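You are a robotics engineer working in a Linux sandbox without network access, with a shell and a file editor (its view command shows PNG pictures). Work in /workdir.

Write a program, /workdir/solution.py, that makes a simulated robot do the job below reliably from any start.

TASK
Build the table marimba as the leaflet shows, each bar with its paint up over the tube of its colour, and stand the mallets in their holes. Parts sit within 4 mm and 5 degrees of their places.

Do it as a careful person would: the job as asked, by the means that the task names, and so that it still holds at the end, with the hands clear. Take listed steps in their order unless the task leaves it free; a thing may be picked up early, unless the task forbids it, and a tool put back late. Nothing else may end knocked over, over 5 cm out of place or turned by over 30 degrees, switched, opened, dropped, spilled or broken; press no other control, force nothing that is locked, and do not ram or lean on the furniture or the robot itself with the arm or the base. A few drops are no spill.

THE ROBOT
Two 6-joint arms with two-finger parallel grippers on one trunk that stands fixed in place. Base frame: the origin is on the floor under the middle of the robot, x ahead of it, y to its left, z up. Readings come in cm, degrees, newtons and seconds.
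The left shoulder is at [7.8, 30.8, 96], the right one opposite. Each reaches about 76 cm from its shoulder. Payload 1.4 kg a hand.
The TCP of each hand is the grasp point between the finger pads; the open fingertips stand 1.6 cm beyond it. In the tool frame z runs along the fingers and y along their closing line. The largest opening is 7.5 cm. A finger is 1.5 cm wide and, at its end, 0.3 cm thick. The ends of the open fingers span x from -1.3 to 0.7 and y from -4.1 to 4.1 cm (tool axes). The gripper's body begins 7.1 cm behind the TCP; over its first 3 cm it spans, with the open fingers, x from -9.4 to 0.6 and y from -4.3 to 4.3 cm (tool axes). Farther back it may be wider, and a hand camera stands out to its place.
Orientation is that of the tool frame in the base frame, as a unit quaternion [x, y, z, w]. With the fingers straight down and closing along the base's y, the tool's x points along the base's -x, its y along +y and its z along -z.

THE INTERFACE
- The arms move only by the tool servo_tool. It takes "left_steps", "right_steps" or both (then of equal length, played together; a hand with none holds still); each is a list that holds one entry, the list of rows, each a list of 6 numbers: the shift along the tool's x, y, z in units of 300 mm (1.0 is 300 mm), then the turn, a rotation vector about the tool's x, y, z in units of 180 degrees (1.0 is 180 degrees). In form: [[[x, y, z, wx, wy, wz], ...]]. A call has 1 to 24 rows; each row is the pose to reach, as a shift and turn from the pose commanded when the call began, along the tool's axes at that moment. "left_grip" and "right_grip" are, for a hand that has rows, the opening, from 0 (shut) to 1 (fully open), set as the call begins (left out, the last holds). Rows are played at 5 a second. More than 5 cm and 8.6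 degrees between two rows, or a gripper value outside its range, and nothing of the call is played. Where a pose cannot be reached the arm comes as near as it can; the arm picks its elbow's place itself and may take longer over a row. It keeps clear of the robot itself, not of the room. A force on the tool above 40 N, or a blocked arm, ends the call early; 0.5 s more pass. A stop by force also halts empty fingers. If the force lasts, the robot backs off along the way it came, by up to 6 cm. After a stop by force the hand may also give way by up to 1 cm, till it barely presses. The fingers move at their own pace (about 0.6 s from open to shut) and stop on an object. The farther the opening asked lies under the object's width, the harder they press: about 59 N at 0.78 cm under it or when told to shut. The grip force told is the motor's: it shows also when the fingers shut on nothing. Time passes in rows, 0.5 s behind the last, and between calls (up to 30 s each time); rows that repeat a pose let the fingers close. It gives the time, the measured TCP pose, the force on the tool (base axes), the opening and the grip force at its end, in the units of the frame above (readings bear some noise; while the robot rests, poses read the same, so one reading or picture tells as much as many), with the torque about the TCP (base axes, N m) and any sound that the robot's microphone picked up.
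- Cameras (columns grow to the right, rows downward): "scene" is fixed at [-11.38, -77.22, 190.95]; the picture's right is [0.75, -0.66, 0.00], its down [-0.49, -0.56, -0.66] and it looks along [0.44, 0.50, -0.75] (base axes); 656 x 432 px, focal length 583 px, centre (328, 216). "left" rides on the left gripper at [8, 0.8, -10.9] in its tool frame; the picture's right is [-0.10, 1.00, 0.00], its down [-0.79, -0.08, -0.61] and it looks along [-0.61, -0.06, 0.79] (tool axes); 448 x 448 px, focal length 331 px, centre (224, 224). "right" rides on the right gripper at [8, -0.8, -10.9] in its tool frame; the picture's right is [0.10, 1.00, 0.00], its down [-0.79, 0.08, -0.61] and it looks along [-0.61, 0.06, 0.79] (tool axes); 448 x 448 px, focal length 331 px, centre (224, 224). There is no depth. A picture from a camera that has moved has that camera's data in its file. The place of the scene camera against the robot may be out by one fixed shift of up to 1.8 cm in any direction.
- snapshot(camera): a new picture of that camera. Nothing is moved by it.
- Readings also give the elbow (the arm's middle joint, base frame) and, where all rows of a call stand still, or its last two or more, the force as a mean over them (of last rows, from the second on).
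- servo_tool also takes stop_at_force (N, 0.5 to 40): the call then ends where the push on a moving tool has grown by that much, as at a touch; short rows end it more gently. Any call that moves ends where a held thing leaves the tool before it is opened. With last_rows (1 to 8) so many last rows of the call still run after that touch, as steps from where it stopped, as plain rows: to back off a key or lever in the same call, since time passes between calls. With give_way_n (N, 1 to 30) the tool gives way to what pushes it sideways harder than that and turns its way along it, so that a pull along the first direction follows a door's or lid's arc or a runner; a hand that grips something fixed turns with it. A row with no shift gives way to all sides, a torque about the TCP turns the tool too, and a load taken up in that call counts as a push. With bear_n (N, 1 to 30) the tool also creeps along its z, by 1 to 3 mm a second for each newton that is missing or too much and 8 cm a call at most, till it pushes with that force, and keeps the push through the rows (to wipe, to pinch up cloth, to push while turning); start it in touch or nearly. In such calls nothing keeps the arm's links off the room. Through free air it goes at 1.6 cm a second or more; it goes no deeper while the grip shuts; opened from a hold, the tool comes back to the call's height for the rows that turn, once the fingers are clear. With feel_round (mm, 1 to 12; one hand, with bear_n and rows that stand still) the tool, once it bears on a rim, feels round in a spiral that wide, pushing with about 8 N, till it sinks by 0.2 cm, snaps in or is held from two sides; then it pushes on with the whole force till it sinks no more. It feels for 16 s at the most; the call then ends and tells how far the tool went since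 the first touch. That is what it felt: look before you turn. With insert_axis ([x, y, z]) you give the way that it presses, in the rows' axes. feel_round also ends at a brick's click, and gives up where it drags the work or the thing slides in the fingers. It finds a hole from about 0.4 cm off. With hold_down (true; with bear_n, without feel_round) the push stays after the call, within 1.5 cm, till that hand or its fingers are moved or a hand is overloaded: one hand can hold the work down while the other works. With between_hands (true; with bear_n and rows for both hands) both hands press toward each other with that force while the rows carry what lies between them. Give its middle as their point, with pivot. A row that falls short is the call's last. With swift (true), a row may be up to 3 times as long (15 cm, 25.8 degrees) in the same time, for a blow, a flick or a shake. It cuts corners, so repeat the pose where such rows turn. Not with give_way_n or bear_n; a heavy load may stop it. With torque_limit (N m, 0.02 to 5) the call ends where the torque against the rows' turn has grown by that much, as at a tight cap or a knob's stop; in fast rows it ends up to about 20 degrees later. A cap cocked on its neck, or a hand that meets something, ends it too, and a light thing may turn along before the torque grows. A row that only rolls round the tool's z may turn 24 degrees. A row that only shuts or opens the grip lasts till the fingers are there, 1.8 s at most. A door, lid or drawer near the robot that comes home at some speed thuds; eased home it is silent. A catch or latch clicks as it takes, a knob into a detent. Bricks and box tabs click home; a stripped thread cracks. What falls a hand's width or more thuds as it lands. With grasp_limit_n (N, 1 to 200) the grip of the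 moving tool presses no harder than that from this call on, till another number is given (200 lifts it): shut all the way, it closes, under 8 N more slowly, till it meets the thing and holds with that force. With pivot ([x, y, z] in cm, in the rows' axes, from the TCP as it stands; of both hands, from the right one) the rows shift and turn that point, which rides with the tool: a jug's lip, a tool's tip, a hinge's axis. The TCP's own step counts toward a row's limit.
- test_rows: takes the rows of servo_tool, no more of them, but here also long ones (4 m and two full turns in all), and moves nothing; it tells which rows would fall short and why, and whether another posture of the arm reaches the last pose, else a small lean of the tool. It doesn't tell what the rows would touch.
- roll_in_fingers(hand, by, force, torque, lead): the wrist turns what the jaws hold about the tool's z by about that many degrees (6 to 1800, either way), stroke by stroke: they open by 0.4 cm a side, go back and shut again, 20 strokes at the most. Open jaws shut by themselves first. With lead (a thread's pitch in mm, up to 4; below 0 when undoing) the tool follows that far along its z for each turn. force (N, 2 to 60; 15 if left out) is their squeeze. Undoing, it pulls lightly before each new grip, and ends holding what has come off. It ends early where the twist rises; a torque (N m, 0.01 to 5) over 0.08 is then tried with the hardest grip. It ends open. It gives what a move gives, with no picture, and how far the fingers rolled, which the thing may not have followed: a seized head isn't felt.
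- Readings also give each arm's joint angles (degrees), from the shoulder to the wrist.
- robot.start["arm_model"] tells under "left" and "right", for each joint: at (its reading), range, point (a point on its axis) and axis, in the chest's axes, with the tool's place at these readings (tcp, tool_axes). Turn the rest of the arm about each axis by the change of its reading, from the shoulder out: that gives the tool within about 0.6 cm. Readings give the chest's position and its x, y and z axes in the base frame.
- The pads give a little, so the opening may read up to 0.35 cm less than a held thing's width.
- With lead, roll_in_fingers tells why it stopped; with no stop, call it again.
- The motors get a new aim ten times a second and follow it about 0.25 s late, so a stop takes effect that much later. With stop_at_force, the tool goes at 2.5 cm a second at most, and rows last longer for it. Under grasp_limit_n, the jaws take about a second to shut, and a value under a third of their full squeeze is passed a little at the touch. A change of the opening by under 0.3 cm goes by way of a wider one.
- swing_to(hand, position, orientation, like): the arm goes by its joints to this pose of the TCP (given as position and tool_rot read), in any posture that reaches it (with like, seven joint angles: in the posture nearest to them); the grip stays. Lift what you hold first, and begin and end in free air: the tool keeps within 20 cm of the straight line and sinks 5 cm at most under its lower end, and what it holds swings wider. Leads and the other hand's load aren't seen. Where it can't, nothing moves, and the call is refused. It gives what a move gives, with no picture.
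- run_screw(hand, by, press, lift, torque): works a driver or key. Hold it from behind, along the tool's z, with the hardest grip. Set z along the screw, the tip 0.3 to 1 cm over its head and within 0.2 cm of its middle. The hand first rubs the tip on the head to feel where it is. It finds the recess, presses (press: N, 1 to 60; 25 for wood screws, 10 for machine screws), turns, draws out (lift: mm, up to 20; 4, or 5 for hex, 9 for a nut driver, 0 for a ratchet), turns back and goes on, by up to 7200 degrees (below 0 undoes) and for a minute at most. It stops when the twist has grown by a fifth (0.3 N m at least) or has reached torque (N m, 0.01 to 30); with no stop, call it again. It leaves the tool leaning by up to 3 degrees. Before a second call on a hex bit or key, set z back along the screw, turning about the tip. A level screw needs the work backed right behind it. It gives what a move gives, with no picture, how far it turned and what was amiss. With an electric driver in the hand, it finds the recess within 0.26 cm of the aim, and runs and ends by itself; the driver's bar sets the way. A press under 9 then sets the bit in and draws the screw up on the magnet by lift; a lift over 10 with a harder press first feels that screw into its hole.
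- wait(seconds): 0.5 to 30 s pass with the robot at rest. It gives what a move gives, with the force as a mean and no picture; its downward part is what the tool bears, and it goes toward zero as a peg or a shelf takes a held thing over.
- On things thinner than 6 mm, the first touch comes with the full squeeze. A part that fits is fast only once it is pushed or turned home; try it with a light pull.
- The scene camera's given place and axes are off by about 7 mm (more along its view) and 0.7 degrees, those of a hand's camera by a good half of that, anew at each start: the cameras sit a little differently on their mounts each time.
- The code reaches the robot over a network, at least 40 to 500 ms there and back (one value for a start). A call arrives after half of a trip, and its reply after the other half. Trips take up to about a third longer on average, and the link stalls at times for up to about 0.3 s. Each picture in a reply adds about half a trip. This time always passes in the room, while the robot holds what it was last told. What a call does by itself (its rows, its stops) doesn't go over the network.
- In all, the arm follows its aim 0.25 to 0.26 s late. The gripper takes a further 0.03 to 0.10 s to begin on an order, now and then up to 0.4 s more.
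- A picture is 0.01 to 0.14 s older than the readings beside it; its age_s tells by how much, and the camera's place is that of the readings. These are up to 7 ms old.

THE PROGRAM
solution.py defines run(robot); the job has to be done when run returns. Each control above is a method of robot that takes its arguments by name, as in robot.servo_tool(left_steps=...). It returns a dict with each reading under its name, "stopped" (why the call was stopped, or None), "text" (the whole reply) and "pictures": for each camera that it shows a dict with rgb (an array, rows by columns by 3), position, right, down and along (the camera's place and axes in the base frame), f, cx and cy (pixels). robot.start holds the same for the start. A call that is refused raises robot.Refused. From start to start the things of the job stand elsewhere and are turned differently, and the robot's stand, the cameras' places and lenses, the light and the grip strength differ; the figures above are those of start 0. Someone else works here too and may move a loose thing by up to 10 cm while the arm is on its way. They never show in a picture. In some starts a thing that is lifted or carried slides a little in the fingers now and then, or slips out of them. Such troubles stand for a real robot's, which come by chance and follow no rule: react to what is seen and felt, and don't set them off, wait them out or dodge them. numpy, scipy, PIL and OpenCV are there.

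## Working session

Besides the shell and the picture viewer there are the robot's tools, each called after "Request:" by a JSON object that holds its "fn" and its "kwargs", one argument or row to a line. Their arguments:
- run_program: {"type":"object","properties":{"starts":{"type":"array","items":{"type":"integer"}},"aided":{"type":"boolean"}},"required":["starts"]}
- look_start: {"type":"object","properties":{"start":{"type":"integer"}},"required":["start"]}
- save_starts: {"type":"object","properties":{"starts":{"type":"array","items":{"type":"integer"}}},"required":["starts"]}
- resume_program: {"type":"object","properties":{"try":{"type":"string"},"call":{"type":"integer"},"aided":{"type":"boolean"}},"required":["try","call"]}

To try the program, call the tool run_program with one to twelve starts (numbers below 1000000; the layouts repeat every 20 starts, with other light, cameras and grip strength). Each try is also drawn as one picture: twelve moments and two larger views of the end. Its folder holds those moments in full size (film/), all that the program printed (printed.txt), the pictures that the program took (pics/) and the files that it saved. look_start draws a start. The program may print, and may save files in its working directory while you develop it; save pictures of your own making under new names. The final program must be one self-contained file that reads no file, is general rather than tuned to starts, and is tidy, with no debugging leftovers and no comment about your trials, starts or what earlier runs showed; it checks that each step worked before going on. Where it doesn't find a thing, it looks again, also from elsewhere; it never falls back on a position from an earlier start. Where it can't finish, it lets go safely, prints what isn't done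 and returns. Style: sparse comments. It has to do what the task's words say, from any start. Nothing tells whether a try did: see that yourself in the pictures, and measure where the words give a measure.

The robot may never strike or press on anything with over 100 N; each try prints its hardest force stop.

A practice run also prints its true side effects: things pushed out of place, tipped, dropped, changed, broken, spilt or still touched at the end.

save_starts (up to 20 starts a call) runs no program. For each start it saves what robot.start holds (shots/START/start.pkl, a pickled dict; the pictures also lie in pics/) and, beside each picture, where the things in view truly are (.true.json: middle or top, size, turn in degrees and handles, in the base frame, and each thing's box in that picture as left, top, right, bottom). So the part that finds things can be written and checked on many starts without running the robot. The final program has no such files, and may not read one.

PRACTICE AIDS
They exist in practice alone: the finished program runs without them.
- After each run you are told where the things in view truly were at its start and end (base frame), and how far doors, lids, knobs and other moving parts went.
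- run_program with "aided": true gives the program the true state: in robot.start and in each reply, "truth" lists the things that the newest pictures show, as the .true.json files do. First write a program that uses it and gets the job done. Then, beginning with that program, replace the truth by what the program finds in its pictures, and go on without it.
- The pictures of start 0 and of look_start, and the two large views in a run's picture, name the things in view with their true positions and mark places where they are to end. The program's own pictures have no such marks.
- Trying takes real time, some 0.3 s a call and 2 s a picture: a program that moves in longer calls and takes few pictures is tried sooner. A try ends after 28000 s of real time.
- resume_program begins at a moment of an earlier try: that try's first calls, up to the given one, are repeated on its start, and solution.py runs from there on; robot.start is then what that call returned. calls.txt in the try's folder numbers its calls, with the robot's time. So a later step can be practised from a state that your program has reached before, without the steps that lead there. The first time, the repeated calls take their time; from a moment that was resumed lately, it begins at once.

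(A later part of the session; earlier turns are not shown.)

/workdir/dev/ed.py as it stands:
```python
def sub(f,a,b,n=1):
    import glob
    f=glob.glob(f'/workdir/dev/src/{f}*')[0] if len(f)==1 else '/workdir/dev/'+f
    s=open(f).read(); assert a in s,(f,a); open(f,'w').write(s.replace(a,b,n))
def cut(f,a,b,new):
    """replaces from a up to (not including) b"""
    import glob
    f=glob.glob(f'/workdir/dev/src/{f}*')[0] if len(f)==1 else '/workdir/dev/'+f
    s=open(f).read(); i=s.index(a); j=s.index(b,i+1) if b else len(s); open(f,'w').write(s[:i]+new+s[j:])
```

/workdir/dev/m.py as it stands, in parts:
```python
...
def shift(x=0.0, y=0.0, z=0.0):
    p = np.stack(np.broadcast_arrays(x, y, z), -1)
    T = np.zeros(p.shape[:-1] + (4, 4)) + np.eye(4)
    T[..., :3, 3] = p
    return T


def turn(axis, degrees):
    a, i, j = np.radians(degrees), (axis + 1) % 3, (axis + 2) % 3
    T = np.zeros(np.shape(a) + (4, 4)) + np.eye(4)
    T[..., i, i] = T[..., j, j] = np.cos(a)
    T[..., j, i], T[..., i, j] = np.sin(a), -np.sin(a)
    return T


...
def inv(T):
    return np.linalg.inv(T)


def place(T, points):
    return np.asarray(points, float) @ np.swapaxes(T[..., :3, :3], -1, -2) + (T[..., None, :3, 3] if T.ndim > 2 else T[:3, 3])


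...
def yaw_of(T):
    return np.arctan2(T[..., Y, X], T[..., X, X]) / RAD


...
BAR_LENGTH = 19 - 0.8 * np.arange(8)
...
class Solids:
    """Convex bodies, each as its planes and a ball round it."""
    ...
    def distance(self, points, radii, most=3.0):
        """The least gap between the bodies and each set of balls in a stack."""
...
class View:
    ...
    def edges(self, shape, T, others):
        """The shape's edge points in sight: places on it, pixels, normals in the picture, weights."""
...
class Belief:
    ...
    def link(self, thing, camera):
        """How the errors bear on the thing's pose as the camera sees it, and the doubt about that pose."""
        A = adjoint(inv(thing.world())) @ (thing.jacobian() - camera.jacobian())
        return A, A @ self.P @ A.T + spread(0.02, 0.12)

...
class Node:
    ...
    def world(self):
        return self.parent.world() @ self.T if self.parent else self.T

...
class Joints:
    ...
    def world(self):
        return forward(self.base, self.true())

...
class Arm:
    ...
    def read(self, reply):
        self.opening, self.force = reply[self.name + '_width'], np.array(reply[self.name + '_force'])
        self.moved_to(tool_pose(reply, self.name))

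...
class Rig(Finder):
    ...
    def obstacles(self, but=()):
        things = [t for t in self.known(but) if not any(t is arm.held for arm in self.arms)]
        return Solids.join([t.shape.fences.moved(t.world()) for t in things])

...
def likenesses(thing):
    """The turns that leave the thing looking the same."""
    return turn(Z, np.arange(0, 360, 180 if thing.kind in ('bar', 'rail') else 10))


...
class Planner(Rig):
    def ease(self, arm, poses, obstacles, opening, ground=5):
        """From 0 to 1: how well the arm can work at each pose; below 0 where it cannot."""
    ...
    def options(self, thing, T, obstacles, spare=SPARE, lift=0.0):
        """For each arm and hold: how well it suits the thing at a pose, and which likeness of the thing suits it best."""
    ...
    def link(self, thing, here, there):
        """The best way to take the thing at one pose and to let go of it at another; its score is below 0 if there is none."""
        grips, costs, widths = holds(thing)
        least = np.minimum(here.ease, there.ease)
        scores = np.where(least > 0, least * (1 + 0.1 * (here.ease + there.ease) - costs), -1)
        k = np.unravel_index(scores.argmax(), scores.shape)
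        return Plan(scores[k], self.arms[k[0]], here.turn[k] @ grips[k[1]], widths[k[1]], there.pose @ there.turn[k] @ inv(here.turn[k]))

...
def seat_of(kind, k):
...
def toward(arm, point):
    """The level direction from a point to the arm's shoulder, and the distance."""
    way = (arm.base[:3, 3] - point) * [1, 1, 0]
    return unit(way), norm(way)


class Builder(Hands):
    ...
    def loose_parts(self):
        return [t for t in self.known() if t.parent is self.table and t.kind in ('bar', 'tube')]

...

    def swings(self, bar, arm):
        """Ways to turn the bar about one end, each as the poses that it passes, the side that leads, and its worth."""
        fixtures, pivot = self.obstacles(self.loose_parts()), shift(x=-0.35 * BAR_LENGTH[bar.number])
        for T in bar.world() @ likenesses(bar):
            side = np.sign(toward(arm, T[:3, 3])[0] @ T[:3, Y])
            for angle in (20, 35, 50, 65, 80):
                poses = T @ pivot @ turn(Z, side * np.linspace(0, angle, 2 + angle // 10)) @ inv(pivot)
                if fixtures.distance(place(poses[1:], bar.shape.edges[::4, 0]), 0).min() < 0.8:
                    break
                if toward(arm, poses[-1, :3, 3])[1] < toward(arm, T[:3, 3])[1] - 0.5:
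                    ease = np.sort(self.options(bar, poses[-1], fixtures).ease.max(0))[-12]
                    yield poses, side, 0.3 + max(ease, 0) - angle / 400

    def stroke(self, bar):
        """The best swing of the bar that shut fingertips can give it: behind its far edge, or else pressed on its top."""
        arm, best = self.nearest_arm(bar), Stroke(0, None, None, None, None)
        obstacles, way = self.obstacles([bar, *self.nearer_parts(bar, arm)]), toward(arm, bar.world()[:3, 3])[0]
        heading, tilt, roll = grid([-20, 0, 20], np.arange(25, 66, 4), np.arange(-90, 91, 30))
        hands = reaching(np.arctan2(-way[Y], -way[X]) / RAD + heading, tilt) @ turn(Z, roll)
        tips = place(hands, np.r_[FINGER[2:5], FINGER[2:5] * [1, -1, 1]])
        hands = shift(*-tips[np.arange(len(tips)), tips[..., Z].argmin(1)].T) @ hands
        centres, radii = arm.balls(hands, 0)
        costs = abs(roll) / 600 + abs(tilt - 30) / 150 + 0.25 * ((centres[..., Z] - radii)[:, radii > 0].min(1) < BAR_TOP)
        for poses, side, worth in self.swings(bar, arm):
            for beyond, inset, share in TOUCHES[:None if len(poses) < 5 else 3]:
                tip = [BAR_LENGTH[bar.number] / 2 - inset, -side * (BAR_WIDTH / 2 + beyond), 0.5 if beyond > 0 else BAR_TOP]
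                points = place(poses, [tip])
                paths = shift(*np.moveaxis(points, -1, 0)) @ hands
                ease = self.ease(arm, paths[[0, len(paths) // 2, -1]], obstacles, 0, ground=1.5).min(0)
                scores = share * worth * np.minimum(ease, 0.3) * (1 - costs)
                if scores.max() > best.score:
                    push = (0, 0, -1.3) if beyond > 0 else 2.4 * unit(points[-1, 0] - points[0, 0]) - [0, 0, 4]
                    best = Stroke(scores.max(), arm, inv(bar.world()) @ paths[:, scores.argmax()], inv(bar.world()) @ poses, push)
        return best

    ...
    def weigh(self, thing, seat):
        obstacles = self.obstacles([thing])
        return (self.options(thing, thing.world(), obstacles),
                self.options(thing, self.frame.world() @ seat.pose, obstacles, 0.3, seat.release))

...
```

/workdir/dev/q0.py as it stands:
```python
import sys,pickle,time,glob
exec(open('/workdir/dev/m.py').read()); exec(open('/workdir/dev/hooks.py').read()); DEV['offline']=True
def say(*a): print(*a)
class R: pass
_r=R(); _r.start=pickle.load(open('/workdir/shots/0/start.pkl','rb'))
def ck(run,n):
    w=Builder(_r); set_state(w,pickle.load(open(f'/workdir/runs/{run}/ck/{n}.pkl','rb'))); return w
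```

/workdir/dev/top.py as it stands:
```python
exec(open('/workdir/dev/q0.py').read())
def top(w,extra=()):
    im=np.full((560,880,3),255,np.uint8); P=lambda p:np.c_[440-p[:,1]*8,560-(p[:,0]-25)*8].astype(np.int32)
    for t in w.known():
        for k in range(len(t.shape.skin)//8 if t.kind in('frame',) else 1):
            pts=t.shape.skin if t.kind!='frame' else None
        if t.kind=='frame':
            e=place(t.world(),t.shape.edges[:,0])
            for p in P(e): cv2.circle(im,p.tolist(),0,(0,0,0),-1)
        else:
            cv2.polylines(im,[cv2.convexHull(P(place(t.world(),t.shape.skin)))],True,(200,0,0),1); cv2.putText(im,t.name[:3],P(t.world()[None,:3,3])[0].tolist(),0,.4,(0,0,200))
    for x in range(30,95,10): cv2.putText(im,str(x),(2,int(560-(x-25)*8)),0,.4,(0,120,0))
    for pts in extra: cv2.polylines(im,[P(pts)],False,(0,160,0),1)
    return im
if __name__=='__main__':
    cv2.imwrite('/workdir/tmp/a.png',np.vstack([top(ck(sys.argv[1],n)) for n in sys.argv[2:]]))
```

```bash
cd /workdir/dev; cat fake.py; cat hooks.py; cat build.py
```

```text
"""fake.py K..: the job's logic on a kinematic stand-in"""
exec(open('/workdir/dev/off.py').read().split("if __name__=='__main__':\n    print")[0])
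LOG=[]
def say(*a):
    s=' '.join(map(str,a))
    if s.split()[0] in ('FIT_IN','SET_DOWN','DRAG','TROUBLE','RECOVER'): LOG.append(s)
def checkpoint(*a): pass
Joints.PLAY=0
class Fake(Builder):
    def follow(self,paths,grips=None,push=None):
        for a,p in paths.items(): a.joints.q=p[-1].copy()
        if grips: self.grip(grips,False)
    def grip(self,grips,still=True):
        for a,g in grips.items(): a.opening=self.width-.1 if g==0 and still and self.load else g
    def look(self,arm,wanted=()):
        for t in wanted: t.found=True
        for t in self.known(): t.match=1
        return self.known()
    def expect_frame(self,seen): pass
    def look_over(self): pass
    def lower(self,arms,seat,heights,pace,press=0,offsets=(0,0)): Builder.lower(self,arms,seat,heights-.3*bool(press),pace,0,offsets)
    def drag(self,bar,s):
        if s.push[2]<-3: s=s._replace(passes=s.passes[:2])
        Builder.drag(self,bar,s)
def filled(k,seed=0):
    w=world_of(k,Fake); rng=np.random.default_rng(k+seed); fx,fy=w.frame.T[:2,3]
    for i,ref,dx in ((4,None,-12.5),(2,None,-12.5),(7,4,6.6),(5,4,13.2),(6,2,6.6),(0,2,13.2)):
        if not w.bars[i].found:
            x,y=(fx+dx,fy+35*(1 if i==2 else -1)) if ref is None else w.bars[ref].T[:2,3]+[dx,rng.uniform(-3,3)]
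            w.bars[i].set_on(w.table,shift(x,y)@turn(Z,90+rng.uniform(-5,5)),0,0)
    for t in w.tubes:
        if not t.found: t.set_on(w.frame,seat_of('tube',t.number).pose,0,0)
    w.region=ConvexHull(np.concatenate([place(t.world(),t.shape.skin)[:,:2] for t in w.known()]+[[[fx-27,fy-50],[fx-27,fy+50]]])).equations
    return w
if __name__=='__main__':
    for k in [int(x) for x in sys.argv[1:] if x[0]!='-']:
        w=filled(k); LOG.clear(); t0=time.time(); end='ok'
        try:
            w.draw_in()
            if '-a' not in sys.argv:
                for t in w.tubes+w.rails: t.set_on(w.frame,seat_of(t.kind,t.number).pose,0,0)
            w.work(); end=[t.name for s in w.steps() for _,t in w.open_seats(s)] or 'ok'
        except Exception as e: end=repr(e)
        if '-v' in sys.argv: print('\n'.join(' '.join(l.split())[:190] for l in LOG[:45]))
        short=lambda l:{'FIT_IN':'+','SET_DOWN':'>','DRAG':'~','TROUBLE':'!','RECOVER':'R'}[l.split()[0]]+(l.split()+[''])[1][:3]+(l.split('score ')[1][1:3] if 'score' in l and l[0]!='D' else '')
        print(k,f'{time.time()-t0:.0f}s',end,' '.join(map(short,LOG[:45])),flush=True)
# ================= development hooks (not part of the final program)
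import pickle as _pk, time as _tm, os as _os, traceback as _tb
np.set_printoptions(suppress=True, precision=2, linewidth=220)
DEV = dict(calls=0, pics=0, t=0, f=None)
def say(*a):
    if DEV['f'] is None: DEV['f'] = open('log.txt', 'a', buffering=1)
    print(f"[{DEV['calls']} t={DEV['t']:.0f}]", *a, file=DEV['f'])
def get_state(w):
    ix = {id(n): k for k, n in enumerate(w.belief.nodes)}
    def enc(v): return ('node', ix[id(v)]) if id(v) in ix else ('val', v)
    def st(o): return {k: enc(v) for k, v in o.__dict__.items() if k not in ('belief', 'shape', 'slot')}
    return _pk.dumps(dict(P=w.belief.P, nodes=[st(n) for n in w.belief.nodes], arms=[st(a) for a in w.arms], extra={k: getattr(w, k) for k in ('tints', 'region') if hasattr(w, k)}))
def set_state(w, s):
    s = _pk.loads(s); n = len(s['P']); w.belief.P[:] = 0; w.belief.P[:n, :n] = s['P']
    for o, d in list(zip(w.belief.nodes, s['nodes'])) + list(zip(w.arms, s['arms'])):
        for k, (kind, v) in d.items(): setattr(o, k, w.belief.nodes[v] if kind == 'node' else v)
    w.__dict__.update(s['extra'])
class Spy:
    def __init__(s, robot): s.r = robot; s.start = robot.start; s.Refused = robot.Refused; s.last = None
    def __getattr__(s, name):
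        def call(**kw):
            r = getattr(s.r, name)(**kw); DEV['calls'] += 1; DEV['t'] = r.get('t', DEV['t']); s.last = r
            if name == 'snapshot': DEV['pic'] = r['pictures'][kw['camera']]; DEV['truth'] = r.get('truth')
            else:
                DEV['reply'] = r
                for l in r['text'].split('\n'):
                    if l and not (l.startswith(('t:', 'left_', 'right_', 'chest')) or 'joints allow' in l): say('   >>', l)
            return r
        return call
_digest, _measure, _seek, _fit, _follow = World.digest, World.measure, World.seek, View.fit, Rig.follow
def _f(s, shape, T, doubt, others, seeded=False):
    f = _fit(s, shape, T, doubt, others, seeded); s.__dict__.setdefault('fits', []).append((shape, T, f, seeded)); return f
View.fit = _f
def fits_text(w, view, seen):
    names = {id(t.shape): ('+' if t in seen else '-') + t.name for t in w.things + w.rail_ends}
    return ' | '.join(f"{'?' * sd}{names.get(id(s), 'fing')} {f.length:.0f} e{f.edges:.2f} c{f.colour:.1f}/{f.paint:.1f}/{f.spots} s{f.surprise:.0f}" for s, T, f, sd in view.__dict__.get('fits', []) if f and (not sd or f.edges > .5))
def _d(w, arm, view, wanted):
    if DEV.get('offline'): return _digest(w, arm, view, wanted)
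    _os.makedirs('st', exist_ok=True); n = DEV['pics']; DEV['pics'] += 1; before = get_state(w); t0 = _tm.process_time(); p0 = arm.pose()
    seen = _digest(w, arm, view, wanted)
    pic = dict(DEV.get('pic') or w.robot.start['pictures'][arm.name]); pic['rgb'] = cv2.imencode('.png', pic['rgb'])[1]
    _pk.dump(dict(before=before, after=get_state(w), arm=arm.name, pic=pic, wanted=[w.things.index(t) for t in wanted], seen=[(w.things + w.rail_ends).index(t) for t in seen], truth=DEV.get('truth'), calls=DEV['calls']), open(f'st/{n}.pkl', 'wb'))
    say(f'PIC {n} {arm.name} at', arm.pose()[:3, 3], 'corr', log(inv(p0) @ arm.pose()), f'{_tm.process_time() - t0:.1f}s', fits_text(w, view, seen))
    return seen
World.digest = _d
def _fo(w, paths, grips=None, **o):
    q0 = {a: a.joints.true() for a in paths}
    ok = False
    try: _follow(w, paths, grips, **o); ok = True
    finally: _mv(w, paths, q0, ok)
def _mv(w, paths, q0, ok):
    for a, p in paths.items():
        g = a.at(p[-1]); last = p[-1] - (p[-2] if len(p) > 1 else q0[a])
        say(f'mv {a.name} n={len(p)} to', g[:3, 3], 'err', a.pose()[:3, 3] - g[:3, 3], 'dq', a.joints.true() - p[-1], 'last', last, 'F', a.force, 'w', a.opening, '' if ok else 'SHORT')
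Rig.follow = _fo
_play = Rig.play
def _pp(w, moves, grips=None):
    rec = {a.name: dict(q0=a.joints.q.copy(), c0=inverse(a.base, a.command)[0], c=inverse(a.base, m)[0], held=a.held and a.held.name, call=DEV['calls']) for a, m in moves.items()}
    ok = _play(w, moves, grips)
    for a in moves: rec[a.name].update(q1=a.joints.q.copy(), ok=ok, F=a.force, grip=bool(grips))
    if not DEV.get('offline'): _pk.dump(rec, open('moves.pkl', 'ab'))
    return ok
Rig.play = _pp
def checkpoint(w, tag):
    _os.makedirs('ck', exist_ok=True); _pk.dump(get_state(w), open(f"ck/{DEV['calls']}.pkl", 'wb')); say('CHECKPOINT', DEV['calls'], tag)
def resume(w, folder):
    """restores the checkpoint whose arm readings match robot.start"""
    import glob
    best = None
    for f in glob.glob(folder + '/ck/*.pkl'):
        s = _pk.load(open(f, 'rb')); set_state(w, s)
        d = sum(abs(a.joints.q - inverse(a.base, tool_pose(w.robot.start, a.name))[0]).sum() for a in w.arms)
        if best is None or d < best[0]: best = (d, f, s)
    set_state(w, best[2]); DEV['calls'] = int(_os.path.basename(best[1])[:-4]); say('RESUMED', best[:2])
    for a in w.arms: a.read(w.robot.start)
def listing(w):
    for t in w.things:
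        T = t.world(); say('   ', t.name, t.found, T[:3, 3], 'yaw %.1f' % yaw_of(T))
    for a in w.arms: say('   ', a.name, 'off', a.joints.offset, 'cam', log(inv(a.mount) @ a.camera.T), 'sd', np.sqrt(np.diag(a.hand.belief.P)[a.joints.slot]))
    say('    table', w.table.T[2, 3])
def traced(cls, name, show=lambda *a, **k: ''):
    f = getattr(cls, name)
    def g(w, *a, **k):
        say(name.upper(), show(*a, **k))
        try: return f(w, *a, **k)
        except Trouble as e:
            if not hasattr(e, 'told'): e.told = 1; say('TROUBLE', e, [f'{x.name}:{x.lineno}' for x in _tb.extract_tb(e.__traceback__) if x.name != 'g'])
            raise
    setattr(cls, name, g)
def _pl(p): return f'{p.arm.name} score {p.score:.2f} tilt {180 - lean_of(p.hold):.0f} hold {p.hold[:3, 3]} goal {p.goal[:3, 3]} yaw {yaw_of(p.goal):.0f}'
traced(Builder, 'fit_in', lambda t, ps, seat: f'{t.name} at {t.world()[:3, 3]} ' + ' & '.join(map(_pl, ps)))
traced(Builder, 'set_down', lambda t, p: f'{t.name} at {t.world()[:3, 3]} yaw {yaw_of(t.world()):.0f} ' + _pl(p))
traced(Builder, 'drag', lambda t, s: f'{t.name} at {t.world()[:3, 3]} yaw {yaw_of(t.world()):.0f} score {s.score:.2f} n {len(s.path)} push {s.push[2]} tilt {180 - lean_of(s.path[0]):.0f} q {s.arm.solve(t.world() @ s.path[0])[0].round()} -> {(t.world() @ s.passes[-1])[:2, 3]} {yaw_of(t.world() @ s.passes[-1]):.0f}')
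traced(Builder, 'search', lambda t: t.name)
traced(Builder, 'look_over'); traced(Builder, 'recover')
_adv = Builder.advance
def _a(w, *a):
    checkpoint(w, 'advance')
    try: return _adv(w, *a)
    except Trouble as e:
        if not hasattr(e, 'told'): say('TROUBLE', e)
        raise
Builder.advance = _a
_run = run
def run(robot):
    try: _run(Spy(robot))
    except Exception: say(_tb.format_exc()); print(_tb.format_exc()[-300:])
import glob,sys,re
def source(): return ''.join(open(f).read() for f in sorted(glob.glob('/workdir/dev/src/[a-z]_*.py')))
open('/workdir/dev/m.py','w').write(source())
if len(sys.argv)>1:
    s=source()
    if sys.argv[1]!='final': s+='\n\n'+open('/workdir/dev/hooks.py').read()+'\n\n'+''.join(open('/workdir/dev/'+f).read() for f in sys.argv[1:] if f!='dev')
    else: s=re.sub(r'(?m)^ *(say|listing)\(.*\n','',s)
    open('/workdir/solution.py','w').write(s)
```

```bash
cd /workdir/dev; python build.py; python top.py 023_start19 556 589; cat > t_e.py <<'E'
exec(open('/workdir/dev/q0.py').read())
for n in (556,566,576,589):
    w=ck('023_start19',n); bar=w.bars[3]; bar.found=True
    here,there=w.weigh(bar,seat_of('bar',3))
    print(n,bar.world()[:3,3],yaw_of(bar.world()),'here',here.ease.max(1),'there',there.ease.max(1),'link',w.link(bar,here,there).score)
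    print('   fixtures only',w.options(bar,bar.world(),w.obstacles(w.loose_parts())).ease.max(1), 'none',w.options(bar,bar.world(),Solids()).ease.max(1))
    print('   ',[(len(p),s,round(wo,2)) for p,s,wo in w.swings(bar,w.arms[0])])
E
python t_e.py
```

```text
556 [76.6  25.68 74.32] 104.55287570775361 here [ -5.52 -12.2 ] there [0.46 0.45] link -1.0
   fixtures only [ -5.52 -12.2 ] none [ -5.52 -12.2 ]
    [(4, np.float64(1.0), 0.25), (5, np.float64(1.0), 0.21), (7, np.float64(1.0), 0.17), (4, np.float64(-1.0), 0.25), (5, np.float64(-1.0), 0.21)]
566 [74.79 25.04 74.37] 118.12937563293858 here [ -2.44 -13.67] there [0.46 0.45] link -1.0
   fixtures only [ -2.44 -13.67] none [ -2.44 -13.67]
    [(4, np.float64(1.0), 0.25), (5, np.float64(1.0), 0.21), (4, np.float64(-1.0), 0.25), (5, np.float64(-1.0), 0.21)]
576 [72.86 23.89 74.38] 134.19205572194855 here [  0.23 -13.37] there [0.46 0.45] link 0.14251177327463754
   fixtures only [  0.23 -13.37] none [  0.23 -13.37]
    [(4, np.float64(1.0), 0.25), (4, np.float64(-1.0), 0.25), (5, np.float64(-1.0), 0.21)]
589 [71.55 22.42 74.38] 150.60814651783394 here [ -0.16 -10.12] there [0.46 0.46] link -1.0
   fixtures only [ -0.16 -10.12] none [  0.97 -10.12]
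    []
```

View /workdir/tmp/a.png

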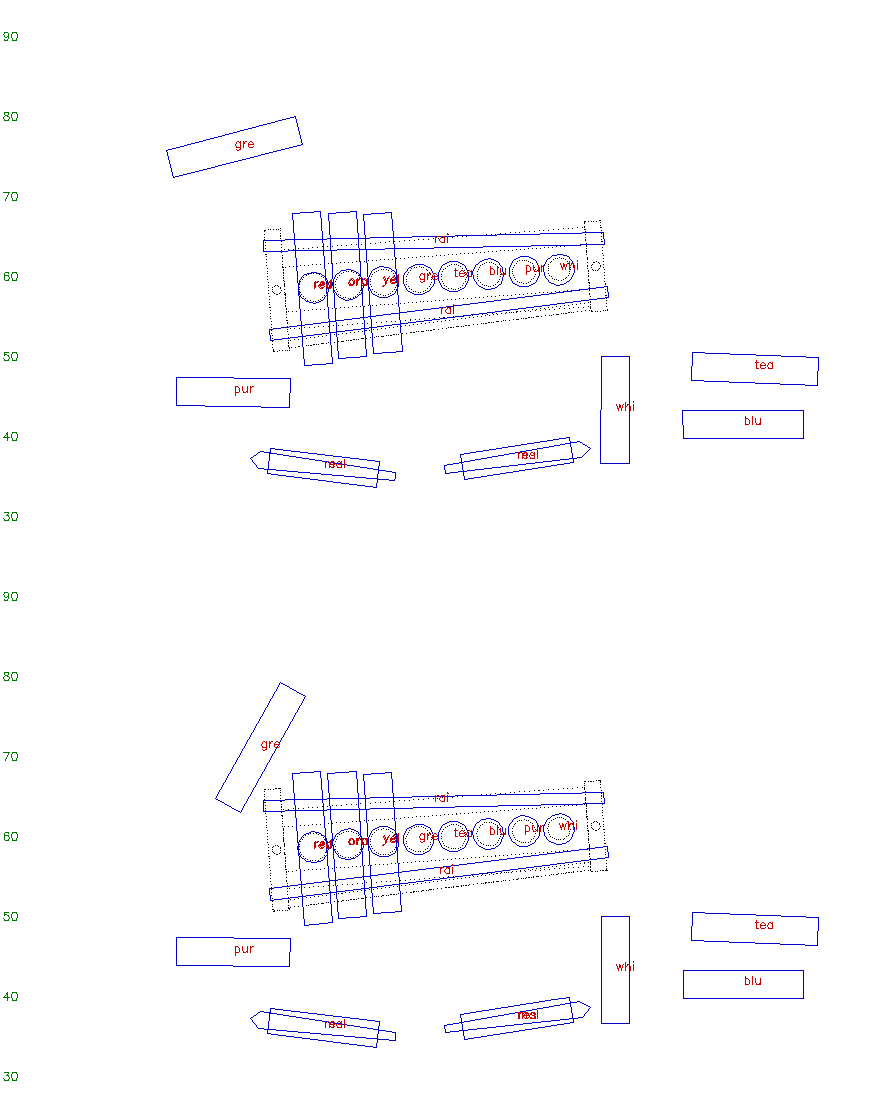

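```bash
cd /workdir/dev; cat > e_.py <<'E'
from ed import *
cut('i', "    def swings(self, bar, arm):", "    def stroke(self, bar):", '''    def swings(self, bar, arm):
        """Ways to turn the bar about one end that make it easier to take or, while it cannot be taken, bring it nearer.

        Each is given as the poses that the bar passes, the side that leads, and its worth.
        """
        fixtures, pivot = self.obstacles(self.loose_parts()), shift(x=-0.35 * BAR_LENGTH[bar.number])
        now = max(self.options(bar, bar.world(), self.obstacles([bar])).ease.max(), 0)
        for T, side in itertools.product(bar.world() @ likenesses(bar), (1, -1)):
            for angle in (20, 35, 50, 65, 80):
                poses = T @ pivot @ turn(Z, side * np.linspace(0, angle, 2 + angle // 10)) @ inv(pivot)
                if fixtures.distance(place(poses[1:], bar.shape.edges[::4, 0]), 0).min() < 0.8:
                    break
                eases = np.sort(self.options(bar, poses[-1], fixtures).ease.max(0))
                nearer = toward(arm, poses[-1, :3, 3])[1] < toward(arm, T[:3, 3])[1] - 0.5
                if eases[-1] > now + 0.05 or nearer and not now:
                    yield poses, side, (0.3 + max(eases[-12], 0) - angle / 400) * (1 if nearer else 0.1)

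''')
E
python e_.py; python build.py; cat >> t_e.py <<'E'
    t0=time.time(); s=w.stroke(bar)
    if s.arm: print('   stroke',round(s.score,4),len(s.path),s.push,yaw_of(bar.world()@s.passes[-1]),time.time()-t0)
E
python t_e.py
```

```text
556 [76.6  25.68 74.32] 104.55287570775361 here [ -5.52 -12.2 ] there [0.46 0.45] link -1.0
   fixtures only [ -5.52 -12.2 ] none [ -5.52 -12.2 ]
    [(4, 1, 0.25), (5, 1, 0.21), (7, 1, 0.17), (4, -1, 0.25), (5, -1, 0.21)]
   stroke 0.056 4 (0, 0, -1.3) 124.55280413118821 1.1421453952789307
566 [74.79 25.04 74.37] 118.12937563293858 here [ -2.44 -13.67] there [0.46 0.45] link -1.0
   fixtures only [ -2.44 -13.67] none [ -2.44 -13.67]
    [(4, 1, 0.25), (5, 1, 0.21), (7, 1, 0.02), (8, 1, 0.01), (10, 1, 0.01), (4, -1, 0.25), (5, -1, 0.21)]
   stroke 0.058 4 (0, 0, -1.3) 138.1293663547929 1.4814457893371582
576 [72.86 23.89 74.38] 134.19205572194855 here [  0.23 -13.37] there [0.46 0.45] link 0.14251177327463754
   fixtures only [  0.23 -13.37] none [  0.23 -13.37]
    [(4, 1, 0.03), (5, 1, 0.02), (7, 1, 0.02)]
589 [71.55 22.42 74.38] 150.60814651783394 here [ -0.16 -10.12] there [0.46 0.46] link -1.0
   fixtures only [ -0.16 -10.12] none [  0.97 -10.12]
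    []
```

```bash
cd /workdir/dev; cat > e_.py <<'E'
from ed import *
sub('i', "for angle in (20, 35, 50, 65, 80):", "for angle in (12, 20, 35, 50, 65, 80):")
sub('i', "nearer = toward(arm, poses[-1, :3, 3])[1] < toward(arm, T[:3, 3])[1] - 0.5", "nearer = angle > 12 and toward(arm, poses[-1, :3, 3])[1] < toward(arm, T[:3, 3])[1] - 0.5")
E
python e_.py; python build.py; python t_e.py; (time python fake.py 0 1 2 3 4 5 6 7 8 9) > /tmp/f1.txt 2>&1 & (time python fake.py 10 11 12 13 14 15 16 17 18 19) > /tmp/f2.txt 2>&1; wait; cat /tmp/f1.txt /tmp/f2.txt
```

```text
556 [76.6  25.68 74.32] 104.55287570775361 here [ -5.52 -12.2 ] there [0.46 0.45] link -1.0
   fixtures only [ -5.52 -12.2 ] none [ -5.52 -12.2 ]
    [(4, 1, 0.25), (5, 1, 0.21), (7, 1, 0.17), (4, -1, 0.25), (5, -1, 0.21)]
   stroke 0.056 4 (0, 0, -1.3) 124.55280413118821 1.2184767723083496
566 [74.79 25.04 74.37] 118.12937563293858 here [ -2.44 -13.67] there [0.46 0.45] link -1.0
   fixtures only [ -2.44 -13.67] none [ -2.44 -13.67]
    [(4, 1, 0.25), (5, 1, 0.21), (7, 1, 0.02), (8, 1, 0.01), (10, 1, 0.01), (4, -1, 0.25), (5, -1, 0.21)]
   stroke 0.058 4 (0, 0, -1.3) 138.1293663547929 1.5401639938354492
576 [72.86 23.89 74.38] 134.19205572194855 here [  0.23 -13.37] there [0.46 0.45] link 0.14251177327463754
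   fixtures only [  0.23 -13.37] none [  0.23 -13.37]
    [(3, 1, 0.03), (4, 1, 0.03), (5, 1, 0.02), (7, 1, 0.02)]
589 [71.55 22.42 74.38] 150.60814651783394 here [ -0.16 -10.12] there [0.46 0.46] link -1.0
   fixtures only [ -0.16 -10.12] none [  0.97 -10.12]
    [(3, -1, 0.03)]
   stroke 0.0034 3 (0, 0, -1.3) 138.60814761706933 1.039649248123169
Still running in the background as job /tmp/bash_jobs.1000/b9b076f4396f (pid 8070).
```

```bash
cat /tmp/f1.txt /tmp/f2.txt; cd /workdir/dev; cat src/a_geo.py src/d_belief.py src/e_arm.py
```

```text
0 157s ok +yel.8 >pur.4 ~red +red.8 ~gre +gre.3 >whi.7 ~blu >blu.7 ~ora >ora.3 +ora.4 +whi.0 +blu.9 +tea.2 >pur.4 +pur.4 +mal.8 >mal.5 +mal.7
1 166s ok +yel.8 >pur.5 ~red +red.9 ~gre +gre.3 >tea.4 >whi.8 ~blu >blu.4 ~ora >ora.3 +ora.4 +whi.9 +blu.6 +tea.4 +pur.3 +mal.8 +mal.5
2 151s ok +yel.9 >pur.7 ~red +red.0 >whi.4 ~blu >blu.7 ~ora >ora.3 +ora.4 ~gre +gre.4 +whi.0 +blu.9 +pur.3 +tea.3 +mal.8 >mal.5 +mal.7
10 167s ok +yel.9 >pur.6 ~red +red.9 >whi.8 ~blu >blu.4 ~ora >ora.4 +ora.4 ~gre +gre.4 +whi.9 +pur.3 >blu.3 +blu.4 >tea.4 +tea.4 +mal.8 +mal.5
11 178s ok +yel.8 >pur.4 ~red +red.9 >whi.9 >tea.7 ~blu >blu.8 ~ora >ora.3 +ora.4 ~gre +gre.4 +whi.0 +blu.9 +tea.4 >pur.4 +pur.4 +mal.8 +mal.5
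12 132s ok +yel.7 >pur.6 ~red +red.9 ~gre +gre.3 >whi.7 ~blu ~ora >ora.3 +ora.4 +whi.0 +blu.8 +pur.3 +tea.3 +mal.7 +mal.7
"""Builds the table marimba in the leaflet's order: tubes, rails, bars, mallets.

Lengths are in cm and angles in degrees. Poses are 4 x 4 matrices, or stacks of them.
"""
import itertools
from collections import deque, namedtuple
from contextlib import suppress
from functools import partial

import cv2
import numpy as np
from scipy.spatial import ConvexHull
from scipy.spatial.transform import Rotation

X, Y, Z = 0, 1, 2
RAD = np.pi / 180
RANDOM = np.random.default_rng(1)


# ---------------------------------------------------------------- poses

def shift(x=0.0, y=0.0, z=0.0):
    p = np.stack(np.broadcast_arrays(x, y, z), -1)
    T = np.zeros(p.shape[:-1] + (4, 4)) + np.eye(4)
    T[..., :3, 3] = p
    return T


def turn(axis, degrees):
    a, i, j = np.radians(degrees), (axis + 1) % 3, (axis + 2) % 3
    T = np.zeros(np.shape(a) + (4, 4)) + np.eye(4)
    T[..., i, i] = T[..., j, j] = np.cos(a)
    T[..., j, i], T[..., i, j] = np.sin(a), -np.sin(a)
    return T


def pose(rotation, position):
    T = shift(*np.moveaxis(np.asarray(position, float), -1, 0))
    T[..., :3, :3] = rotation.as_matrix()
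    return T


def inv(T):
    return np.linalg.inv(T)


def place(T, points):
    return np.asarray(points, float) @ np.swapaxes(T[..., :3, :3], -1, -2) + (T[..., None, :3, 3] if T.ndim > 2 else T[:3, 3])


def exp(twist):
    return pose(Rotation.from_rotvec(twist[..., 3:] * RAD), twist[..., :3])


def log(T):
    return np.concatenate([T[..., :3, 3], Rotation.from_matrix(T[..., :3, :3]).as_rotvec() / RAD], -1)


def adjoint(T):
    R = T[:3, :3]
    return np.block([[R, np.cross(T[:3, 3], R.T).T * RAD], [np.zeros((3, 3)), R]])


def norm(v):
    return np.linalg.norm(v, axis=-1)


def unit(v):
    return v / np.maximum(norm(v), 1e-9)[..., None]


def yaw_of(T):
    return np.arctan2(T[..., Y, X], T[..., X, X]) / RAD


def lean_of(T):
    return np.arccos(np.clip(T[..., Z, Z], -1, 1)) / RAD


def between(A, B, steps):
    """Poses on the straight way from A to B, at the fractions in steps."""
    return A @ exp(np.outer(steps, log(inv(A) @ B)))


def grid(*axes):
    return [a.ravel() for a in np.meshgrid(*axes, indexing='ij')]


DOWN = turn(Y, 180)


def reaching(heading, tilt):
    """Tool attitude with level jaws, the fingers leaning from straight down toward the heading."""
    return turn(Z, heading) @ turn(Y, -np.asarray(tilt, float)) @ DOWN


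# ---------------------------------------------------------------- arm kinematics

UPPER, FORE, WRIST = 26.4, 25.22, 7.4
TOOL = DOWN @ shift(4.4, 0, 16.63)
JOINT_AXES = (Z, Y, Y, Y, X, Z)
JOINT_LOW = np.array([-100, -40, 0, -74, -88, -118])
JOINT_HIGH = np.array([100, 118, 160, 101, 88, 118])
LINKS = (np.eye(4), shift(x=2), shift(z=UPPER), shift(z=FORE), DOWN @ shift(z=-WRIST), np.eye(4))


def joint_frames(base, q):
    frames, T = [], base
    for k, axis in enumerate(JOINT_AXES):
        T = T @ LINKS[k] @ turn(axis, q[..., k])
        frames.append(T)
    return frames + [T @ TOOL]


def forward(base, q):
    return joint_frames(base, q)[-1]


def inverse(base, T):
    """Joint angles for a tool pose, and the room left to the nearest limit (below 0: out of reach)."""
    W = inv(base) @ T @ inv(TOOL)
    yaw = np.arctan2(W[..., Y, 3], W[..., X, 3]) / RAD
    W = turn(Z, -yaw) @ W
    swing = -np.arcsin(np.clip(W[..., Y, Z], -1, 1)) / RAD
    pitch = np.arctan2(-W[..., X, Z], -W[..., Z, Z]) % (2 * np.pi)
    roll = np.arctan2(W[..., Y, X], W[..., Y, Y]) / RAD
    out, up = W[..., X, 3] - 2 - WRIST * np.sin(pitch), W[..., Z, 3] - WRIST * np.cos(pitch)
    span = np.hypot(out, up)
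    bend = np.arccos(np.clip((span ** 2 - UPPER ** 2 - FORE ** 2) / (2 * UPPER * FORE), -1, 1))
    lift = np.arctan2(out, up) - np.arctan2(FORE * np.sin(bend), UPPER + FORE * np.cos(bend))
    q = np.stack([yaw, lift / RAD, bend / RAD, (pitch - lift - bend) / RAD, swing, roll], -1)
    return q, np.minimum(np.minimum(q - JOINT_LOW, JOINT_HIGH - q)[..., [0, 1, 3, 4, 5]].min(-1),
                         np.minimum(5 * (UPPER + FORE - span), JOINT_HIGH[2] - q[..., 2]))


# ---------------------------------------------------------------- what is where

class Belief:
    """A Kalman filter over the errors of the arms, the cameras and the things."""

    def __init__(self):
        self.nodes, self.P = [], np.zeros((0, 0))

    def add(self, node):
        self.nodes.append(node)
        self.P = np.pad(self.P, (0, 6))
        return slice(len(self.P) - 6, len(self.P))

    def fade(self, slot, keep, noise):
        self.P[slot] *= keep
        self.P[:, slot] *= keep
        self.P[slot, slot] += noise

    def link(self, thing, camera):
        """How the errors bear on the thing's pose as the camera sees it, and the doubt about that pose."""
        A = adjoint(inv(thing.world())) @ (thing.jacobian() - camera.jacobian())
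        return A, A @ self.P @ A.T + spread(0.02, 0.12)

    def learn(self, A, doubt, fit):
        gain = self.P @ A.T @ np.linalg.inv(doubt)
        self.P = self.P - gain @ (doubt - fit.doubt) @ gain.T
        self.P = (self.P + self.P.T) / 2
        change = gain @ fit.twist
        for node in self.nodes:
            node.correct(change[node.slot])


def spread(move, rotate):
    return np.diag(np.r_[np.broadcast_to(move, 3), np.broadcast_to(rotate, 3)] ** 2.0)


class Node:
    """A pose that rides on another one."""

    def __init__(self, belief, parent, T, noise):
        self.belief, self.slot = belief, belief.add(self)
        self.attach(parent, T, noise)

    def attach(self, parent, T, noise):
        self.parent, self.T = parent, T
        self.belief.fade(self.slot, 0, noise)

    def loosen(self, noise):
        self.belief.fade(self.slot, 1, noise)

    def world(self):
        return self.parent.world() @ self.T if self.parent else self.T

    def jacobian(self):
        J = self.parent.jacobian() if self.parent else np.zeros((6, len(self.belief.P)))
        J[:, self.slot] = adjoint(self.world())
        return J

    def correct(self, change):
        self.T = self.T @ exp(change)


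class Joints:
    """The tool's pose by the joint readings, their unknown offsets and the play of the first joint."""
    PLAY = 0.17

    def __init__(self, belief, base, q):
        self.belief, self.slot, self.base, self.q = belief, belief.add(self), base, q
        self.offset, self.play = np.zeros(6), 0.0
        belief.fade(self.slot, 0, np.diag([0.7, 0.8, 1.0, 2.5, 2.5, 2.5]) ** 2)

    def move(self, q):
        self.play = np.clip(self.play - (q[0] - self.q[0]), -self.PLAY, self.PLAY)
        self.q = q

    def true(self):
        return self.q + self.offset + [self.play, 0, 0, 0, 0, 0]

    def world(self):
        return forward(self.base, self.true())

    def jacobian(self):
        J = np.zeros((6, len(self.belief.P)))
        J[:, self.slot] = np.array([adjoint(T)[:, 3 + a] for T, a in zip(joint_frames(self.base, self.true()), JOINT_AXES)]).T
        return J

    def correct(self, change):
        self.offset = self.offset + change


class Thing(Node):
    def __init__(self, belief, kind, number, shape):
        super().__init__(belief, None, np.eye(4), 0)
        self.kind, self.number, self.shape = kind, number, shape
        self.name = f'{PAINTS[number]} {kind}' if kind in ('tube', 'bar') else kind
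        self.found, self.fallen, self.match = False, False, 0.0

    def level_doubt(self, move, rotate, T):
        """Doubts that are given along the parent's axes, in the thing's own at a pose."""
        axes = np.kron(np.eye(2), T[:3, :3]) * [1, 1, 1, 1, 1, self.kind not in ('tube', 'mallet')]
        return axes.T @ spread(move, rotate) @ axes + spread(0, 0.01)

    def set_on(self, parent, T, move, rotate):
        self.found = True
        self.attach(parent, T, self.level_doubt(move, rotate, T))

    def slide(self, move, rotate):
        """It may have slid in the fingers that hold it."""
        A = adjoint(inv(self.T))
        self.loosen(A @ spread(move, rotate) @ A.T)

    def nudge(self, move, rotate):
        """It may have slid on what it stands on."""
        self.loosen(self.level_doubt((move, move, 0), (0, 0, rotate), self.T))

# ---------------------------------------------------------------- arms

FULL_OPENING = 7.5
MOUNT_TURN = {1: (-28.47, -31.36, 91.82), -1: (-30.58, -27.7, 81.12)}
DRAG = np.array([0.28, 1.0, 0.47, 0.45, 0.36, 0.32])  # joint friction: how far each joint trails its command
STIFFNESS = np.array([140, 140, 140, 17.5, 17.5, 17.5])  # N cm for each degree
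SAG = np.array([0, 0.1, 0.2, 0, 0, 0])
PART_WEIGHT = 0.35


def camera_pose(picture):
    return pose(Rotation.from_matrix(np.c_[picture['right'], picture['down'], picture['along']]), picture['position'])


def tool_pose(reply, name):
    return pose(Rotation.from_quat(reply[name + '_tool_rot']), reply[name + '_position'])


def camera_mount(side):
    return exp(np.r_[8, 0.8 * side, -10.9, MOUNT_TURN[side]])


def hand_balls(opening, side):
    """Balls (x, y, z, radius) that fill the hand, in the tool's frame."""
    edges = [(0, 1, 4), (1, 2, 5), (3, 8, 8), (4, 5, 3), (5, 7, 5), (11, 10, 6), (0, 10, 4)]
    finger = np.concatenate([np.linspace(FINGER[a], FINGER[b], n) for a, b, n in edges]) + [0, opening / 2, 0]
    body = np.c_[tuple(grid([-0.9, -4.4, -7.9], [-2.9, 0, 2.9], [-7.8, -11]))]
    camera = place(camera_mount(side), np.c_[tuple(grid([-1.4, 0, 1.4], [-1.4, 1.4], [-0.6, -1.7]))])
    parts = ((np.r_[finger, finger * [1, -1, 1]], 0), (body, 1.9), (camera, 1.2),
             ([[5.5, 0.4 * side, -12], [2.5, 0, -12]], 1.5), ([[-4.4, 0, -15.5]], 4.2))
    return np.concatenate([np.c_[points, np.full(len(points), radius)] for points, radius in parts])


class Arm:
    def __init__(self, belief, start, name):
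        self.name, self.side = name, 1 if name == 'left' else -1
        self.base = shift(6, 30 * self.side, 96)
        self.command = tool_pose(start, name)
        self.mount = camera_mount(self.side)
        self.joints = Joints(belief, self.base, inverse(self.base, self.command)[0])
        self.hand = Node(belief, self.joints, np.eye(4), spread(0.2, 0.3))
        self.camera = Node(belief, self.hand, self.mount, spread(0.4, 0.3))
        self.held, self.fingers_seen, self.lead, self.gain = None, 0, np.zeros(6), 0.3
        self.read(start)

    def read(self, reply):
        self.opening, self.force = reply[self.name + '_width'], np.array(reply[self.name + '_force'])
        self.moved_to(tool_pose(reply, self.name))

    def moved_to(self, reading):
        """Takes a new reading. What the offsets don't explain is known less well the farther the arm went."""
        q = inverse(self.base, reading)[0]
        way = abs(q - self.joints.q).max()
        keep = np.exp(-way / 30 - min(way, 0.5) / 25)
        self.joints.move(q)
        self.hand.T = exp(keep * log(self.hand.T))
        self.hand.belief.fade(self.hand.slot, keep, (1 - keep ** 2) * spread(0.2, 0.3))

    def pose(self):
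        return self.hand.world()

    def solve(self, T):
        """True joint angles for true hand poses, and the room to the limits of the motors."""
        q, room = inverse(self.base, T @ inv(self.hand.T))
        motor = q - self.joints.offset
        room = np.minimum(room, np.minimum(motor - JOINT_LOW, JOINT_HIGH - motor)[..., [0, 1, 3, 4, 5]].min(-1))
        return q, room

    def at(self, q):
        return forward(self.base, q) @ self.hand.T

    def balls(self, T, opening=None):
        """Centres and radii of the balls that fill the arm at a stack of hand poses."""
        hand = hand_balls(self.opening if opening is None else opening, self.side)
        frames = joint_frames(self.base, self.solve(T)[0])
        elbow, wrist, swivel = (frames[k][..., :3, 3] for k in (2, 3, 4))
        links = [swivel, (swivel + wrist) / 2] + [wrist + (elbow - wrist) * t for t in np.linspace(0, 1, 6)]
        return np.concatenate([place(T, hand[:, :3]), np.stack(links, -2)], -2), np.r_[hand[:, 3], [4.2] * len(links)]

    def trim(self, q):
        """Rows are relative: a steady miss of the aim means that the robot's command differs from the one noted here."""
        miss = log(inv(forward(self.base, q)) @ self.joints.world())
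        self.command = self.command @ exp(self.gain * np.clip(miss, -1.5, 1.5))
        self.gain = max(0.6 * self.gain, 0.2)

    def strain(self, q, push):
        """How far the joints' commands must lie beyond the joints for the fingertips to push with a force."""
        *frames, tool = joint_frames(self.base, q)
        tip = place(tool, [0, 0, 1.6])
        return np.array([np.cross(tip - T[:3, 3], push) @ T[:3, axis] for T, axis in zip(frames, JOINT_AXES)]) / STIFFNESS

    def commands(self, path, push):
        """Tool poses to command for a path of true joint angles. Each joint's command leads it by its friction."""
        way, true, play = [], self.joints.true(), np.array([self.joints.play, 0, 0, 0, 0, 0])
        push = np.add(push, [0, 0, PART_WEIGHT if self.held else 0])
        for q in path:
            going = abs(q - true) > 0.04
            self.lead, true = np.where(going, np.sign(q - true), self.lead), np.where(going, q, true)
            play[0] = -Joints.PLAY * self.lead[0] if going[0] else play[0]
            way.append(true - self.joints.offset - play - SAG + self.lead * DRAG + self.strain(q, push))
        return forward(self.base, np.maximum(way + way[-1:], np.where(np.arange(6) == 2, 4, -999)))
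```

```bash
cat /tmp/f1.txt /tmp/f2.txt | cut -c1-60; kill -- -$(cat /tmp/bash_jobs.1000/b9b076f4396f/pid); pkill -f fake.py; cd /workdir/dev; mkdir -p bak/src_024; cp src/*.py bak/src_024/; python build.py dev; python -c "import ast;ast.parse(open('/workdir/solution.py').read())"; grep -c DROP /workdir/solution.py; df -h /workdir | tail -1
```

```text
0 157s ok +yel.8 >pur.4 ~red +red.8 ~gre +gre.3 >whi.7 ~blu 
1 166s ok +yel.8 >pur.5 ~red +red.9 ~gre +gre.3 >tea.4 >whi.
2 151s ok +yel.9 >pur.7 ~red +red.0 >whi.4 ~blu >blu.7 ~ora 
10 167s ok +yel.9 >pur.6 ~red +red.9 >whi.8 ~blu >blu.4 ~ora
11 178s ok +yel.8 >pur.4 ~red +red.9 >whi.9 >tea.7 ~blu >blu
12 132s ok +yel.7 >pur.6 ~red +red.9 ~gre +gre.3 >whi.7 ~blu
0
/dev/vda        252G   12G   70G  14% /
```

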